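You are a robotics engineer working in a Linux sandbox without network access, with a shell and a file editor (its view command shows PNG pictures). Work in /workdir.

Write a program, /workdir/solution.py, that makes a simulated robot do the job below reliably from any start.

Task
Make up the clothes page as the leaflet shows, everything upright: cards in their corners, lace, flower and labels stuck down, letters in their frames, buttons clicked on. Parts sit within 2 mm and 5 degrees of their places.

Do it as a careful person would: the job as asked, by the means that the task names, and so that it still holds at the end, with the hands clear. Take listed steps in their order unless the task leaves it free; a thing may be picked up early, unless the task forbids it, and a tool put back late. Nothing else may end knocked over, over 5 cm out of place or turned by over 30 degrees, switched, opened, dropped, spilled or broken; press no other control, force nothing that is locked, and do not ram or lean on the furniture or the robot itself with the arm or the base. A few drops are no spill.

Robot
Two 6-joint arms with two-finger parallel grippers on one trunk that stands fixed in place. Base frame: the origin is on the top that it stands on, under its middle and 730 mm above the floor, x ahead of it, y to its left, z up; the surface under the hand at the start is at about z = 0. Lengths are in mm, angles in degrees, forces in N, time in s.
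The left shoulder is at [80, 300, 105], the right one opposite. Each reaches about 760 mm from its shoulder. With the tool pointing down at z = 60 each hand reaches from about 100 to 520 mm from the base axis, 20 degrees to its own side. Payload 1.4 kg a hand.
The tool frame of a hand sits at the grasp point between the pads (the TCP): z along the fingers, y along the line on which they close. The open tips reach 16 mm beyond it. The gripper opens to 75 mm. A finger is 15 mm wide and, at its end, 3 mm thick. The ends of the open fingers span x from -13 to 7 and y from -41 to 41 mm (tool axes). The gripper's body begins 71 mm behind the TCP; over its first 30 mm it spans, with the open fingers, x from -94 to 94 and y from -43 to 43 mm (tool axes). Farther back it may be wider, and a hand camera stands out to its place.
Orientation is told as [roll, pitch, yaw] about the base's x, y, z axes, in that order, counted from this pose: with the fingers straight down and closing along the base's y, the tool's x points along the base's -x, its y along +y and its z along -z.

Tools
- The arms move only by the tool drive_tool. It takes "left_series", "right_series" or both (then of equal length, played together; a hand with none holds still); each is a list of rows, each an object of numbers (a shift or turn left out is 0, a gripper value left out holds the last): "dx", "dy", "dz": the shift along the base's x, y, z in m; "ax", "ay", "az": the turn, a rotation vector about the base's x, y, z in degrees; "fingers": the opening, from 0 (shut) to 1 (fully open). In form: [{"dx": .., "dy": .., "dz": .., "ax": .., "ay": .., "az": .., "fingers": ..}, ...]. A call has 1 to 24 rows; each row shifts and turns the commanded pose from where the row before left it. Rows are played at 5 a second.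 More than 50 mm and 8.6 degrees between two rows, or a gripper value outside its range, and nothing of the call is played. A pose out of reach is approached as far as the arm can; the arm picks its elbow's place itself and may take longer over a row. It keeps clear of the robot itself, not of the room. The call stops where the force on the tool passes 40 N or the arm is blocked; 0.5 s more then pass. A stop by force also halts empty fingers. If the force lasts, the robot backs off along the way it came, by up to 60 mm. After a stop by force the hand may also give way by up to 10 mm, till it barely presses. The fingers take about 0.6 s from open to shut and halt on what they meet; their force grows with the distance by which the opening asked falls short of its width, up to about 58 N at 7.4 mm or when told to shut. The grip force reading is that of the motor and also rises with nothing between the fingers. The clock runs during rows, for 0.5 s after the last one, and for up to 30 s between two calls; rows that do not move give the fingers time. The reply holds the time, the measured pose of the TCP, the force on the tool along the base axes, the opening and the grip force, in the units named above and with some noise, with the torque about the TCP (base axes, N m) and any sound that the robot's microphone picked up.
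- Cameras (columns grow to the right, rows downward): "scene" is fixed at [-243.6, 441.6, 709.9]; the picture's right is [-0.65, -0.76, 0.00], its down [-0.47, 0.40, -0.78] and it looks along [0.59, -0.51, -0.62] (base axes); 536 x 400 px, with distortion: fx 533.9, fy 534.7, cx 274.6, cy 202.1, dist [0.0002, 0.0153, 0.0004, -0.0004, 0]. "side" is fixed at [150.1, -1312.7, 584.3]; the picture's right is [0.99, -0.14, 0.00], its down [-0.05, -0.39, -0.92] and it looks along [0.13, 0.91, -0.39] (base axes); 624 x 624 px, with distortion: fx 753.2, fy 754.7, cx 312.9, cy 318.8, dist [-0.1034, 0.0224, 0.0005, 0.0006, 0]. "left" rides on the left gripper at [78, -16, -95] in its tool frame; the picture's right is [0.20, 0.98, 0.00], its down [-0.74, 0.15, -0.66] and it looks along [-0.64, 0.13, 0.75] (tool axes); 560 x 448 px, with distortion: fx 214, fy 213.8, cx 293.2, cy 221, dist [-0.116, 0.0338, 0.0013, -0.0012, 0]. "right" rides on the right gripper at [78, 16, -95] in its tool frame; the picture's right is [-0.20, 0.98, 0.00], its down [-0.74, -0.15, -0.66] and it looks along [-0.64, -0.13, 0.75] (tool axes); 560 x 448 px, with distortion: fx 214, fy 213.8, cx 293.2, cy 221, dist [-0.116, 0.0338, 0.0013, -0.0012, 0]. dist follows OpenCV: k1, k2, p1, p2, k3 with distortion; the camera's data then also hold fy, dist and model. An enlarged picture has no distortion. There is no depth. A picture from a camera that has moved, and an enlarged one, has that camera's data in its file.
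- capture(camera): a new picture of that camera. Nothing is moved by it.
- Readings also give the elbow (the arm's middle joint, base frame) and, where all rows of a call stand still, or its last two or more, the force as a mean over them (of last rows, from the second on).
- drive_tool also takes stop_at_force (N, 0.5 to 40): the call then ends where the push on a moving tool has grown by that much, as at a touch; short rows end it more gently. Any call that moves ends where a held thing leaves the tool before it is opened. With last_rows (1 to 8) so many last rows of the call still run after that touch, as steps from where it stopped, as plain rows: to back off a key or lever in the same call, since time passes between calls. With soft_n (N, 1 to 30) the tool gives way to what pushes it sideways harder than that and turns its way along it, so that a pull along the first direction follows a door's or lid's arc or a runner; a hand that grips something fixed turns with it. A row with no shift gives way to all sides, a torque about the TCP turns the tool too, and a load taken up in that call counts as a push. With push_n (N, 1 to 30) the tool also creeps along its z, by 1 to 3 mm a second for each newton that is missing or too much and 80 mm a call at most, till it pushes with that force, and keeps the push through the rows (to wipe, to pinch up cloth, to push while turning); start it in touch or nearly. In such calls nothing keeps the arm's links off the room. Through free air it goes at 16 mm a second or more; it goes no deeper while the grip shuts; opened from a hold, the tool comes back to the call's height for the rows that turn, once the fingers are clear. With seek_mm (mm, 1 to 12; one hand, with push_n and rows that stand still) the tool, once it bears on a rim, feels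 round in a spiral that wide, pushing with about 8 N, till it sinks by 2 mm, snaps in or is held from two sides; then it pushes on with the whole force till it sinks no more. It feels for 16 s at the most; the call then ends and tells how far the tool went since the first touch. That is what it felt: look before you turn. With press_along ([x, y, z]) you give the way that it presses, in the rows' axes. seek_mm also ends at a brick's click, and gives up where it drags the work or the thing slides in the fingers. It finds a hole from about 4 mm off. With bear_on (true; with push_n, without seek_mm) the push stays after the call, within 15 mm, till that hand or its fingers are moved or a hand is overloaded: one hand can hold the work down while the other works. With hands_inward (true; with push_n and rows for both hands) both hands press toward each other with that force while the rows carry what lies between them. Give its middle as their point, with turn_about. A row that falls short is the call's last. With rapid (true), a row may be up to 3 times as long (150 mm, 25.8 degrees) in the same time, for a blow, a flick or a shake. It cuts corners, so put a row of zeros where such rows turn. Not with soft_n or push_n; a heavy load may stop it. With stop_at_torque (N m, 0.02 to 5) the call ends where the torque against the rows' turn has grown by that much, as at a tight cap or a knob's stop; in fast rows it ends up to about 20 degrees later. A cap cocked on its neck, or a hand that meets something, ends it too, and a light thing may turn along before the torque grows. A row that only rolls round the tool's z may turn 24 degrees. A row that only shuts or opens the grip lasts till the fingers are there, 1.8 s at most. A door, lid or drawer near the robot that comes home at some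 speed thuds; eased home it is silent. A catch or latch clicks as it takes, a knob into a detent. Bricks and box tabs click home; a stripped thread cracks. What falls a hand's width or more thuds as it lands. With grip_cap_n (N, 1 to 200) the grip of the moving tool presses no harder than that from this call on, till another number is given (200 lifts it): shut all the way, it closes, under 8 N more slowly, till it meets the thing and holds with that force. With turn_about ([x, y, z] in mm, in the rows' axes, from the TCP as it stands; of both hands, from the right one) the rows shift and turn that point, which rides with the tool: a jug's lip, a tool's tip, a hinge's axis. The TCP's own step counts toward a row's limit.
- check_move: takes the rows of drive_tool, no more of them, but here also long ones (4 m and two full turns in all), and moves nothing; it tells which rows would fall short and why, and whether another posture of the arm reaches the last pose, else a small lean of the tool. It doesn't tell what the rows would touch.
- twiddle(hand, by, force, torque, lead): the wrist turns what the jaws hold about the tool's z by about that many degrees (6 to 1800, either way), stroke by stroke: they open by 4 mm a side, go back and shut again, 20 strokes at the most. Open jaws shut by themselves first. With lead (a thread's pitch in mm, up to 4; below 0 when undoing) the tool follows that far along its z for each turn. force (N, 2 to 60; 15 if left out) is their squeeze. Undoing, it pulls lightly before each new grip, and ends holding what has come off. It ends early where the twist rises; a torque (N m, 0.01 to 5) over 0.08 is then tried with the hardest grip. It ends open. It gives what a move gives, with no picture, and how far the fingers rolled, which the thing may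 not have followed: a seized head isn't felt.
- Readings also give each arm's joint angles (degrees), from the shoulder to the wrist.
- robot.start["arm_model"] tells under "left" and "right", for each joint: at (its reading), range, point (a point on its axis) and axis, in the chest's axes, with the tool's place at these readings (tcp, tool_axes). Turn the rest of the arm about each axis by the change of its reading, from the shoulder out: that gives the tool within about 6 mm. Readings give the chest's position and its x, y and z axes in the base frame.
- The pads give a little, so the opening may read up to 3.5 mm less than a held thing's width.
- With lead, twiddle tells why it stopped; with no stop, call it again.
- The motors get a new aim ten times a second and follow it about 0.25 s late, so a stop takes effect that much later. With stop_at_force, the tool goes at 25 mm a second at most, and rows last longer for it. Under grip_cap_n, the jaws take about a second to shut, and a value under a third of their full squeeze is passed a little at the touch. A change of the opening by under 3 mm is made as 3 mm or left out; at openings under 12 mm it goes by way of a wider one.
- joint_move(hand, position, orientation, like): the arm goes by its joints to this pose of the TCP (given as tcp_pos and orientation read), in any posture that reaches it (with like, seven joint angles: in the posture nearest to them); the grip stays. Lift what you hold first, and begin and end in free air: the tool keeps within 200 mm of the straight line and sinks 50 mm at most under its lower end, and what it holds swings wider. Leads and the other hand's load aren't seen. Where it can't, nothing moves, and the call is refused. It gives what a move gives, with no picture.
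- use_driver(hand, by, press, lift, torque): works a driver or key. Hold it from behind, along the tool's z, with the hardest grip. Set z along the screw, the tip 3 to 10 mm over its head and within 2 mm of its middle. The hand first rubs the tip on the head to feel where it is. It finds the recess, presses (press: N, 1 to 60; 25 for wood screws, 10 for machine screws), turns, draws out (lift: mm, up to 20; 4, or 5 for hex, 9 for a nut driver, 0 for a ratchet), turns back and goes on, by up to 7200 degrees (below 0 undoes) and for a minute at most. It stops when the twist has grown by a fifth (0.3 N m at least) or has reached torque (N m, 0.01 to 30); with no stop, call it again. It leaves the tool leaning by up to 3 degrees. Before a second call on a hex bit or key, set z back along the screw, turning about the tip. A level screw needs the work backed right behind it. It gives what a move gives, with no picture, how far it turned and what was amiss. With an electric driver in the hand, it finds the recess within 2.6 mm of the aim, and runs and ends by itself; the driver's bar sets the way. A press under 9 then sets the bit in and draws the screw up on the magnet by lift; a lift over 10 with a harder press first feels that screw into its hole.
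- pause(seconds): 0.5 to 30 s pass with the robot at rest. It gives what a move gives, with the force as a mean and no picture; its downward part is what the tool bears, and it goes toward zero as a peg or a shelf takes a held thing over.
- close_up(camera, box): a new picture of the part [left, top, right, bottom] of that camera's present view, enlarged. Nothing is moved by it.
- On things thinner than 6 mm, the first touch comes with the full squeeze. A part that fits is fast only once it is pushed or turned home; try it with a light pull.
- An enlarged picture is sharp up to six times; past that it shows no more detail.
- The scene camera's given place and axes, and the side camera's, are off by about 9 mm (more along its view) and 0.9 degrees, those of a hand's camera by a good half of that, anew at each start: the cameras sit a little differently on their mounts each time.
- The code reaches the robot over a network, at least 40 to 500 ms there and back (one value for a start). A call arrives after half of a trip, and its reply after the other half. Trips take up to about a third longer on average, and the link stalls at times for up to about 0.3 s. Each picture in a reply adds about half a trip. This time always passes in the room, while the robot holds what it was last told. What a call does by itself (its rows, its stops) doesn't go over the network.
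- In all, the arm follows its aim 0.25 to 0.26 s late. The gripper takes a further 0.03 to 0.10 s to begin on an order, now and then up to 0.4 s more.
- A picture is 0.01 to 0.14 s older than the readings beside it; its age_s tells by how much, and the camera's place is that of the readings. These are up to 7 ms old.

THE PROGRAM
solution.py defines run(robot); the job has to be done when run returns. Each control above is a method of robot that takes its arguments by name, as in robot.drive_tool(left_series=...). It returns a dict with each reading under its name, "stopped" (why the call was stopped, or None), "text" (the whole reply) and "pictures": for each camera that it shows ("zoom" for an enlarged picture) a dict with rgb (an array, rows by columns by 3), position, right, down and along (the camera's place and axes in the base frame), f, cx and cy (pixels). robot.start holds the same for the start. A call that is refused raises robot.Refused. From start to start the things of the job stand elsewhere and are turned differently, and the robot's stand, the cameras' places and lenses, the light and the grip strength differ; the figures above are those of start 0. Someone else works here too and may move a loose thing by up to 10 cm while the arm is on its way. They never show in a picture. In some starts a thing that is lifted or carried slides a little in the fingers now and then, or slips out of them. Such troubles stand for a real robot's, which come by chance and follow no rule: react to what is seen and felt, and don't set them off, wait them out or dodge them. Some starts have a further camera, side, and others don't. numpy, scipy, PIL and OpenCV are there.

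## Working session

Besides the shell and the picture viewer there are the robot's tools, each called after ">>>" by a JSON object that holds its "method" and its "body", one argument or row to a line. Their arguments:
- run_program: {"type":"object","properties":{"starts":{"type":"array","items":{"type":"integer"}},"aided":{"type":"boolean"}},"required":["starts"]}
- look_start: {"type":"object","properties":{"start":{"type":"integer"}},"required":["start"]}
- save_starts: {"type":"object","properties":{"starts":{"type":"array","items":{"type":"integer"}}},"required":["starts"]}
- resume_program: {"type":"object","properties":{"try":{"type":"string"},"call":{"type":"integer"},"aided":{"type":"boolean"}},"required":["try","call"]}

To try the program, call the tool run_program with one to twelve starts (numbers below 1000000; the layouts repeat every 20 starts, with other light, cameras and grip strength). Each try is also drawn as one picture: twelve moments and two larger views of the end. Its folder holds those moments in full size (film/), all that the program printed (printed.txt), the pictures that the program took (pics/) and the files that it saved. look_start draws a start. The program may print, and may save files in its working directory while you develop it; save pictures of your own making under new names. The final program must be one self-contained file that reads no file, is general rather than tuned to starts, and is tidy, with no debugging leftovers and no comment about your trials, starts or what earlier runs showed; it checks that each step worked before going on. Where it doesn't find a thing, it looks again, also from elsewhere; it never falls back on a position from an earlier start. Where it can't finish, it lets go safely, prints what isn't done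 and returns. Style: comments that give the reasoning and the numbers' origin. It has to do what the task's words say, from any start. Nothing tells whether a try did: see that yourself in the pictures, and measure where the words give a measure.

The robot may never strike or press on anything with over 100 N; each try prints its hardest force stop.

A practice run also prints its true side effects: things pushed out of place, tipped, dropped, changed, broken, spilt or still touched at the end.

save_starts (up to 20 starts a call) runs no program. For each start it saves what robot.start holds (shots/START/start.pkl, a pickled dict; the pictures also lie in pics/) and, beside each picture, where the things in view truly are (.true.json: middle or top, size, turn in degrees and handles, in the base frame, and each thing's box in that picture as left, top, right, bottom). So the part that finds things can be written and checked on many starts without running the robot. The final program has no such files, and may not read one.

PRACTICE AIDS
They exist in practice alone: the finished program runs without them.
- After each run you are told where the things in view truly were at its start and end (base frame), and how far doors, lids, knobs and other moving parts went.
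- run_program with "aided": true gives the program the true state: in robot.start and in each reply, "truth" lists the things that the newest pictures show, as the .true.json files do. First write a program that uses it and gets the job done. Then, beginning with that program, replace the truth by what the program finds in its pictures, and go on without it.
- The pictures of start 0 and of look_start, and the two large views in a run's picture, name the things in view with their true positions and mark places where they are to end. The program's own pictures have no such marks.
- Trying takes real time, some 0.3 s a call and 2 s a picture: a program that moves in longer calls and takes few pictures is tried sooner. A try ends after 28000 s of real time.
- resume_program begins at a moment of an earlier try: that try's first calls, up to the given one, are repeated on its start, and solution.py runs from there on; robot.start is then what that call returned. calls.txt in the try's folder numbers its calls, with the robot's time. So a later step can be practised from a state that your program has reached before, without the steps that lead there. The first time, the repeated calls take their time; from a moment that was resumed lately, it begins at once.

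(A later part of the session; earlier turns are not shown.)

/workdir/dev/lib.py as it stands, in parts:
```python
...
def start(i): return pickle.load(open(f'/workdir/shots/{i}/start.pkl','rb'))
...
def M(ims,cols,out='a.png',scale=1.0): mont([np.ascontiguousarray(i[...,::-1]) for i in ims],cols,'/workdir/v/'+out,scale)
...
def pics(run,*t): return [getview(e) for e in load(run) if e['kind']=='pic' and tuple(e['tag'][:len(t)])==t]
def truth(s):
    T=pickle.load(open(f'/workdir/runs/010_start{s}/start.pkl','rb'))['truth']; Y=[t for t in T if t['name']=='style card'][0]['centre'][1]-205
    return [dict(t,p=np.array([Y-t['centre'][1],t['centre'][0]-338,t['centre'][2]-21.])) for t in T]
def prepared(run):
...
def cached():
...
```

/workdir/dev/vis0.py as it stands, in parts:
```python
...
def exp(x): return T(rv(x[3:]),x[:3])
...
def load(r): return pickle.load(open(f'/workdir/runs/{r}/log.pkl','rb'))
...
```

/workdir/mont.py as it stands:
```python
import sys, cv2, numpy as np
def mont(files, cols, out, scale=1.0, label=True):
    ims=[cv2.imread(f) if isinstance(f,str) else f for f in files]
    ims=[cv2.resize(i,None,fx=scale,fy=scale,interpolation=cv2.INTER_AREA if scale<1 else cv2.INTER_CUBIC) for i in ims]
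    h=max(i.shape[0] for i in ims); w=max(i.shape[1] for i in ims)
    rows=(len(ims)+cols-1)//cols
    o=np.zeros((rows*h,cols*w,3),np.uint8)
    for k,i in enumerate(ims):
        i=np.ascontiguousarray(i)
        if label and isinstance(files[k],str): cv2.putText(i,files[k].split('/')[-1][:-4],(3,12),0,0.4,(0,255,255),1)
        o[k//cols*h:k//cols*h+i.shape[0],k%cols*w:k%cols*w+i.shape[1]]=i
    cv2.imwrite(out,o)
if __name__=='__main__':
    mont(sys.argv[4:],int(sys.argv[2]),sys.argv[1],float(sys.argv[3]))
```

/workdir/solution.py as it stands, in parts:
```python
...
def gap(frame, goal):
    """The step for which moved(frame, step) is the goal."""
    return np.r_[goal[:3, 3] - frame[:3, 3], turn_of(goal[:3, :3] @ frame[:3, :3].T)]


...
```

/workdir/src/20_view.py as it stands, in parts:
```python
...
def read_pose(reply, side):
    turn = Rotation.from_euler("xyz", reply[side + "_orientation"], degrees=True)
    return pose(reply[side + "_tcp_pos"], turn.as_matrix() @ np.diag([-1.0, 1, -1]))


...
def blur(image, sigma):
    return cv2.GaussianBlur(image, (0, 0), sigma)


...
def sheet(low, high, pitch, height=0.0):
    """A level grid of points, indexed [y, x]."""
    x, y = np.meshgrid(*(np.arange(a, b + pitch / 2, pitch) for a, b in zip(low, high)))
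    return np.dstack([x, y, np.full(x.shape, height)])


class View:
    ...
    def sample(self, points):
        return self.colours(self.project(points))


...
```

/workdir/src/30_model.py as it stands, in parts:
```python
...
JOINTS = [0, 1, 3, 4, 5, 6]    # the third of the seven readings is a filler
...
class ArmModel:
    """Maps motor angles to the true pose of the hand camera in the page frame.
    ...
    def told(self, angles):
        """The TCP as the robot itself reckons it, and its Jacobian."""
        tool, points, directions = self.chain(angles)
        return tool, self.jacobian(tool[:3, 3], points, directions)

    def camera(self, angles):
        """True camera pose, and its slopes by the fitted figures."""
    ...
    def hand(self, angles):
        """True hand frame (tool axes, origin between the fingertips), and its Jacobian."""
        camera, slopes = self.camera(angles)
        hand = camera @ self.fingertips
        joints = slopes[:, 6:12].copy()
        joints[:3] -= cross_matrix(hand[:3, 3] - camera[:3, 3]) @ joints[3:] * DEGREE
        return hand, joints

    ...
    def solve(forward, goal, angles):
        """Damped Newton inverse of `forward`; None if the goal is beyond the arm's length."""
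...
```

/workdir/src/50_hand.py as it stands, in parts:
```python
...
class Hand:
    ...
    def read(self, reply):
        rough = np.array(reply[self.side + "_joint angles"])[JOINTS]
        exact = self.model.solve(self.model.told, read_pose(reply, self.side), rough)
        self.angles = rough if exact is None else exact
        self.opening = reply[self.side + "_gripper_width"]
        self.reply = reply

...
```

```bash
cd /workdir; python - <<'E'
exec(open('/workdir/dev/lib.py').read())
L=load('009_start0'); S=start(0)
m=ArmModel(S,'left'); aim=None;n=0
for e in L:
    if e['kind']!='move': continue
    if e['side']=='left':
        if aim is not None: break
        aim=e['aim']
    q=m.solve(m.told,read_pose(e['reply'],'left'),aim); n+=1
    if n<6 or n%5==0: print(e['reply']['t'],q-aim)
D=[]
for a,b in zip(L,L[1:]):
    if a['kind']=='move' and b['kind']=='pic' and len(a['tag'])>1 and a['tag'][1] in('near','at'): D.append(b['q']-a['q'])
print(np.mean(D,0),np.std(D,0))
# lateral drift in the shoulder-only descent
for run,s in (('009_start0',0),('009_start3',3)):
    L=load(run); S=start(s); ms={k:ArmModel(S,k) for k in('left','right')}
    for k,e in enumerate(L):
        if e['kind']=='pic' and len(e['tag'])>1 and e['tag'][1]=='near':
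            m=ms[e['side']]; m.errors=e['errors']; m.fingertips=e['tips']; H,J=m.hand(e['q']); o=[]
            for f in L[k+1:k+6]:
                if f['kind']!='move': break
                d=gap(H,m.hand(f['q'])[0])[:3]; o+=[np.r_[d[:2]-J[:2,1]/J[2,1]*d[2],d[2]].round(1),f['reply'][e['side']+'_mean force'][2]]
            print(e['tag'][0],*o)
E
```

```text
2.4 [ 0.44  0.82 -0.72  0.2   0.3  -0.36]
4.7 [ 0.44  0.78 -0.66  0.18  0.3  -0.36]
6.8 [ 0.42  0.77 -0.65  0.18  0.3  -0.38]
9.8 [ 0.41  0.75 -0.63  0.17  0.3  -0.39]
12.5 [ 0.41  0.72 -0.57  0.15  0.3  -0.39]
26.6 [ 0.37  0.66 -0.46  0.1   0.3  -0.33]
37.9 [ 0.32  0.68 -0.47  0.18  0.3  -0.28]
50.6 [ 0.32  0.62 -0.4   0.18  0.3  -0.28]
[-0.01 -0.14  0.24 -0.09  0.03 -0.06] [0.07 0.08 0.16 0.08 0.04 0.08]
outfit [ 0.2  0.5 -2.6] 1.18 [ 0.4  0.4 -3. ] 2.02
floral [ 0.8  0.2 -2.7] -0.13 [ 0.6  0.4 -3.7] 0.4 [ 1.4  1.  -5.1] 1.11 [ 1.6  0.9 -5.2] 3.19
style [ 0.5  0.4 -2.4] 0.05 [ 0.6  0.4 -3.9] 1.14 [ 0.9  0.6 -4.2] 2.03
brands [ 0.7  0.2 -2.8] -0.1 [ 1.4  0.7 -5.1] 0.46 [ 2.3  0.8 -6.4] 1.2 [ 2.5  0.8 -6.7] 2.2
lace [ 0.7  0.8 -0.7] 0.74 [ 0.6  0.5 -1.9] 1.84
flower [0.8 0.9 0.2] 0.89 [ 1.1  0.4 -0.3] 2.38
grey [-0.1  0.3 -2.3] 2.05
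red [-0.5  1.1 -1.9] 1.2 [-1.9 -0.  -4.1] 2.59
black [-0.3  0.1 -0.5] 7.23
outfit [ 0.6 -0.9 -4.6] -0.02 [ 0.5 -0.9 -4.8] 1.66
floral [ 0.2 -0.6 -1.7] 0.31 [ 0.  -1.  -4.7] 1.21 [ 0.7 -1.  -5.3] 1.51
style [ 1.  -0.3 -2.2] 0.53 [ 0.9 -0.2 -4.4] 1.8
brands [-0.2 -1.4 -3.1] 0.47 [-0.3 -1.6 -5.6] 2.47
lace [ 0.2 -1.2 -1.9] 1.72
flower [ 0.5 -0.8 -1.1] 1.52
grey [-1.   0.7 -1.6] 1.17 [-1.1  0.7 -1.8] 2.01
red [ 0.2  0.5 -3.8] 0.82 [ 0.1  0.7 -4.1] 1.82
black [-0.5  0.6 -1.9] 1.48 [-0.7  0.5 -2.3] 2.98
```

```bash
cd /workdir; python - <<'E'
exec(open('/workdir/dev/lib.py').read())
for run,s in (('009_start0',0),('009_start3',3),('010_start1',1),('010_start2',2),('010_start12',12)):
    L=load(run); S=pickle.load(open(f'runs/{run}/start.pkl','rb'))
    for side in('left','right'):
        m=ArmModel(S,side); A=[];B=[];C=[];Q=[]
        for a,b in zip(L,L[1:]):
            if a['kind']=='move' and b['kind']=='pic' and a['side']==b['side']==side:
                Ta=read_pose(a['reply'],side); Tb=m.told(b['q'])[0]; g=gap(Ta,Tb); A.append(np.c_[np.eye(3),Ta[:3,:3]]); B.append(g[:3]); C.append(g[3:])
                Q.append(np.array(a['reply'][side+'_joint angles'])[JOINTS]-a['q'])
        A=np.vstack(A); o=[]
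        for y in (np.concatenate(B),np.concatenate(C)):
            x=np.linalg.lstsq(A,y,rcond=None)[0]; o+=[x,(y-A@x).std().round(3)]
        print(run,side,*o,np.mean(Q,0),np.std(Q,0))
E
```

```text
009_start0 left [ 0.15  0.69  0.43  0.27 -0.81  0.63] 0.164 [ 0.01 -0.05  0.01  0.02  0.01  0.05] 0.03 [-0.01 -0.03  0.07 -0.04  0.   -0.  ] [0.04 0.05 0.07 0.05 0.04 0.05]
009_start0 right [ 0.62 -0.55  0.04  0.8   0.48 -0.06] 0.151 [ 0.   -0.06  0.01  0.02  0.02 -0.02] 0.029 [ 0.03 -0.01  0.02 -0.01  0.01  0.03] [0.04 0.04 0.06 0.05 0.04 0.04]
009_start3 left [ 0.64 -0.23  0.32  0.69  0.37  0.3 ] 0.161 [ 0.   -0.06 -0.05  0.02  0.06 -0.09] 0.031 [ 0.02 -0.01 -0.02  0.01  0.    0.03] [0.04 0.05 0.07 0.06 0.04 0.05]
009_start3 right [-0.55 -0.55 -0.24 -0.51  0.55 -0.4 ] 0.156 [-0.01 -0.06 -0.09  0.01  0.02 -0.06] 0.032 [-0.02 -0.   -0.02  0.04  0.01 -0.01] [0.03 0.05 0.06 0.06 0.04 0.05]
010_start1 left [ 0.59  0.58  0.74  0.57 -0.59  0.73] 0.171 [-0.02  0.08  0.05  0.03 -0.14  0.02] 0.026 [ 0.01 -0.04  0.05 -0.04  0.    0.01] [0.04 0.05 0.08 0.06 0.04 0.05]
010_start1 right [-0.05 -1.12 -0.09 -0.11  1.14  0.01] 0.145 [-0.01  0.07  0.12 -0.04 -0.1   0.17] 0.032 [ 0.01 -0.02  0.06 -0.03  0.    0.01] [0.04 0.05 0.07 0.05 0.03 0.04]
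010_start2 left [ 0.53  0.39  0.36  0.42 -0.33  0.39] 0.159 [-0.01 -0.01  0.01 -0.02  0.08  0.03] 0.031 [ 0.02 -0.01  0.02  0.01 -0.01  0.  ] [0.04 0.05 0.05 0.05 0.04 0.04]
010_start2 right [ 0.11 -0.73  0.4   0.53  0.9   0.41] 0.144 [ 0.   -0.04  0.11 -0.    0.02  0.1 ] 0.03 [ 0.   -0.03  0.04 -0.02  0.01  0.  ] [0.05 0.06 0.08 0.06 0.04 0.04]
010_start12 left [-0.58  0.41  0.17 -0.74 -0.46  0.36] 0.16 [ 0.01  0.01 -0.08  0.02 -0.02 -0.09] 0.032 [ 0.02  0.04 -0.01 -0.01  0.01  0.03] [0.04 0.05 0.08 0.06 0.04 0.05]
010_start12 right [ 0.71  0.33 -0.1   0.55 -0.34 -0.01] 0.177 [-0.01  0.   -0.02  0.01 -0.05 -0.06] 0.034 [-0.03 -0.02  0.06 -0.03  0.   -0.02] [0.04 0.06 0.09 0.07 0.04 0.04]
```

```bash
cd /workdir
python - <<'E'
exec(open('/workdir/dev/lib.py').read())
V=pics('010_start1')
for t in ('cal','tips','buttons','leaf'):
    for v in [v for v in V if v.e['tag'][0]==t][:2]:
        k=v.focal/(214,213.8); print(t,v.size,v.focal,v.centre+.5,(293.2,221)-(v.centre+.5)/k,(293.2,221)+(v.size-v.centre-.5)/k)
ims=[]
for s in (0,2,4,10,15,16):
    S=start(s); ims.append(cv2.resize(S['pictures'].get('side',S['pictures']['scene'])['rgb'],(600,500)))
M(ims,3)
E
```

```text
cal [560 445] [325.6 325.6] [275.4 342.3] [112.19  -3.77] [480.25 288.44]
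cal [560 445] [325.6 325.6] [275.4 342.3] [112.19  -3.77] [480.25 288.44]
tips [560 445] [971. 971.] [247.3 307.4] [238.7  153.32] [362.12 251.3 ]
tips [560 445] [971. 971.] [247.3 307.4] [238.7  153.32] [362.12 251.3 ]
buttons [560 445] [422.6 422.6] [515.9 487. ] [ 31.95 -25.38] [315.53 199.75]
buttons [560 445] [421.4 421.4] [ 55.1 486.8] [265.22 -25.98] [549.6  199.79]
leaf [560 445] [719.3 719.3] [237.3 248. ] [222.6  147.29] [389.21 279.55]
```

View /workdir/v/a.png

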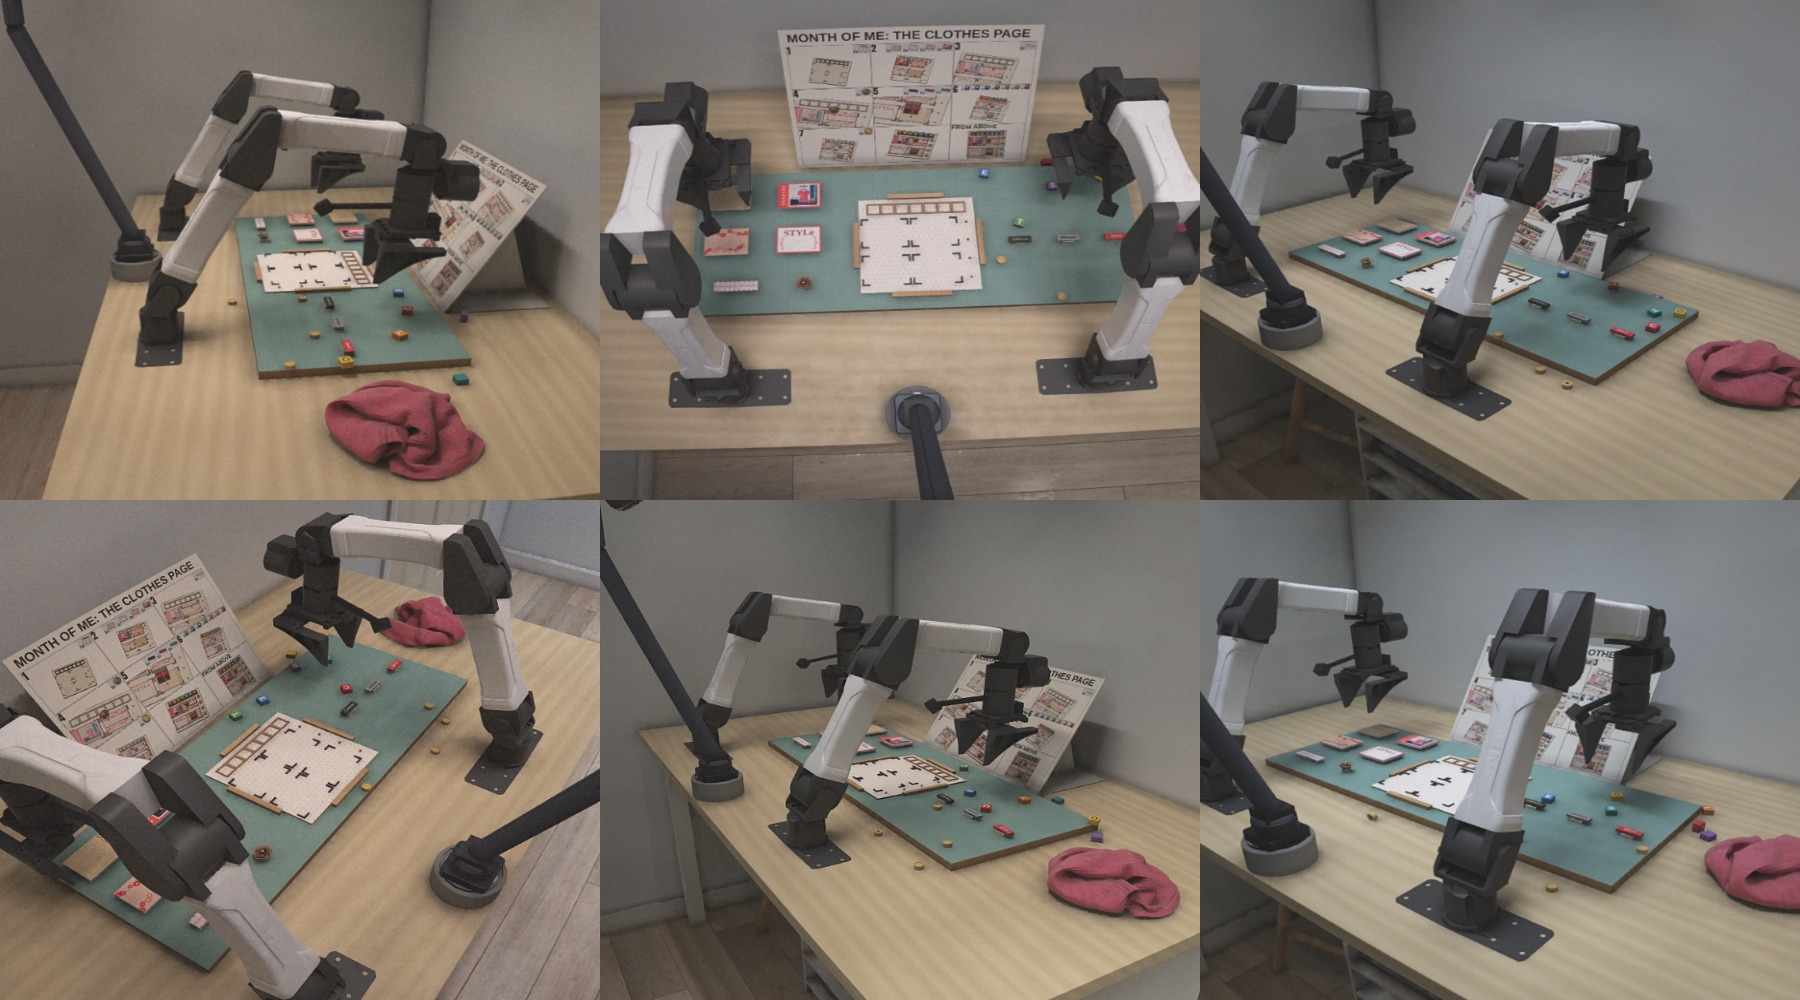

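```bash
cd /workdir; sed -i 's/^MAT_AREA = .*/MAT_AREA = (-390, -135), (390, 177)/' src/15_kit.py
sed -i "s/t\['centre'\]\[0\]-338,t\['centre'\]\[2\]-21\./t['centre'][0]-336.5,t['centre'][2]-22./" dev/lib.py
cat > /tmp/a.py <<'E'
exec(open('/workdir/dev/lib.py').read())
F=pickle.load(open('/tmp/faces.pkl','rb'))
def ecc(a,b):
    W=np.eye(3,dtype=np.float32); c,W=cv2.findTransformECC(a,b,W,cv2.MOTION_HOMOGRAPHY,(3,100,1e-7),None,5); return c,W
A=np.exp(np.array(F['letter O'])).mean(-1)[:,25:-25,25:-25].astype(np.float32); m=np.median(A,0)
B=np.array([cv2.warpPerspective(a,ecc(m,a)[1],a.shape,flags=cv2.INTER_CUBIC|cv2.WARP_INVERSE_MAP,borderMode=cv2.BORDER_REPLICATE) for a in A]); B=(B-B.mean((1,2),keepdims=True))/B.std((1,2),keepdims=True)
th=np.arange(120)*np.pi/60; r=np.arange(0,70,.1); H=[]; R=[]
for b in B:
    p=cv2.remap(b,np.float32(75+r*np.cos(th)[:,None]),np.float32(75+r*np.sin(th)[:,None]),cv2.INTER_CUBIC); g=gaussian_filter1d(p,15,axis=1,order=1)
    w=np.maximum(g,0)**4; ro=(w*r).sum(1)/w.sum(1); w=np.maximum(-g,0)**4; ri=(w*r).sum(1)/w.sum(1); R.append((ro,ri))
    print(np.array([[(x*f(k*th)).mean()*20 for k in (1,3,5) for f in (np.cos,np.sin)] for x in (ro,ri)]).ravel().round(1))
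# pearl
for s,V,T in cached():
    for v in V:
        t=v.e['tag']
        if t[0] in('near','far') and 'flower' in T[t[1]]['name']:
            G=sheet((-205,-88),(-185,-68),.1,16); c,ok=v.sample(G); b=blur(np.exp(c[...,2]),3)
            if ok.mean()<1: continue
            m=b>(b.max()+np.median(b))/2*.9; n,l,st,ce=cv2.connectedComponentsWithStats(np.uint8(m)); k=l.flat[b.argmax()]
            p=G[l==k].mean(0); d=p-v.camera[:3,3]; print(s,t[0],p,d/-d[2],(st[k,4]/np.pi)**.5*.1)
E
timeout 300 python /tmp/a.py
```

```text
[-1.4 -1.3  0.7  1.4  0.2 -0.1 -2.1 -3.5 -0.3  1.4 -0.  -0. ]
[-1.7 -2.8  0.6  1.4  0.3 -0.1 -1.7 -2.6 -0.2  1.1 -0.  -0. ]
[-2.1 -2.7  0.9  1.2  0.2  0.  -1.8 -2.2 -0.3  0.9  0.2 -0.1]
[-2.1 -2.6  0.6  1.4  0.3 -0.1 -2.5 -2.1 -0.2  0.9  0.1 -0. ]
[-2.7 -2.   0.5  1.6  0.2 -0.1 -2.3 -3.1 -0.1  1.3  0.3  0.1]
[-2.2 -3.2  0.7  1.4  0.2 -0.1 -2.7 -1.7 -0.4  1.   0.   0.1]
[-2.5 -1.6  0.5  1.   0.3  0.2 -1.7 -2.9 -0.3  1.   0.3 -0.2]
[-2.5 -2.3  0.6  1.5  0.2 -0.2 -1.9 -2.3 -0.2  1.  -0.2  0.1]
[-2.2 -2.7  0.7  1.4  0.4 -0.2 -1.6 -2.5 -0.2  1.1  0.  -0. ]
[-1.8 -3.1  1.   1.2  0.1 -0.4 -2.5 -2.  -0.1  0.9 -0.2 -0.1]
[-1.1 -4.2  0.6  1.1  0.4 -0.1 -2.5 -1.5 -0.2  0.8  0.1  0. ]
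[-1.2 -2.5  0.4  1.2  0.1 -0.  -2.8 -2.6 -0.5  1.2  0.1 -0.1]
[-1.6 -2.   0.7  1.5  0.2 -0.1 -2.7 -3.4 -0.4  1.1 -0.  -0.1]
[-1.4 -1.6  0.6  1.3  0.4 -0.  -2.7 -2.5 -0.3  1.1  0.1 -0. ]
[-1.3 -1.5  0.5  1.6  0.3 -0.1 -3.  -2.8 -0.3  1.2  0.2  0.1]
1 near [-193.62  -78.66   16.  ] [ 0.36  0.12 -1.  ] 1.7186959427966244
2 near [-194.52  -79.07   16.  ] [ 0.35  0.09 -1.  ] 1.6991382132383999
6 far [-194.07  -79.09   16.  ] [-0.28 -0.01 -1.  ] 1.799225261741606
6 near [-193.65  -78.64   16.  ] [ 0.35  0.13 -1.  ] 1.7453439806464734
7 far [-194.03  -79.85   16.  ] [-0.27 -0.02 -1.  ] 1.75625248672306
7 near [-193.8   -78.94   16.  ] [ 0.34  0.12 -1.  ] 1.7186959427966244
9 near [-193.25  -79.27   16.  ] [ 0.35  0.11 -1.  ] 1.7075475271404668
12 near [-193.5   -78.98   16.  ] [ 0.36  0.12 -1.  ] 1.712201521945566
14 far [-193.94  -79.76   16.  ] [-0.27 -0.02 -1.  ] 1.7489877089980448
14 near [-193.55  -78.74   16.  ] [ 0.36  0.12 -1.  ] 1.7177696716742148
16 far [-194.73  -79.45   16.  ] [-0.26 -0.   -1.  ] 1.7796582164923458
16 near [-193.52  -79.16   16.  ] [ 0.35  0.12 -1.  ] 1.7112717355495808
18 far [-195.05  -79.08   16.  ] [-0.39  0.01 -1.  ] 1.735284277373209
18 near [-193.77  -79.2    16.  ] [ 0.36  0.11 -1.  ] 1.731611713939158
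```

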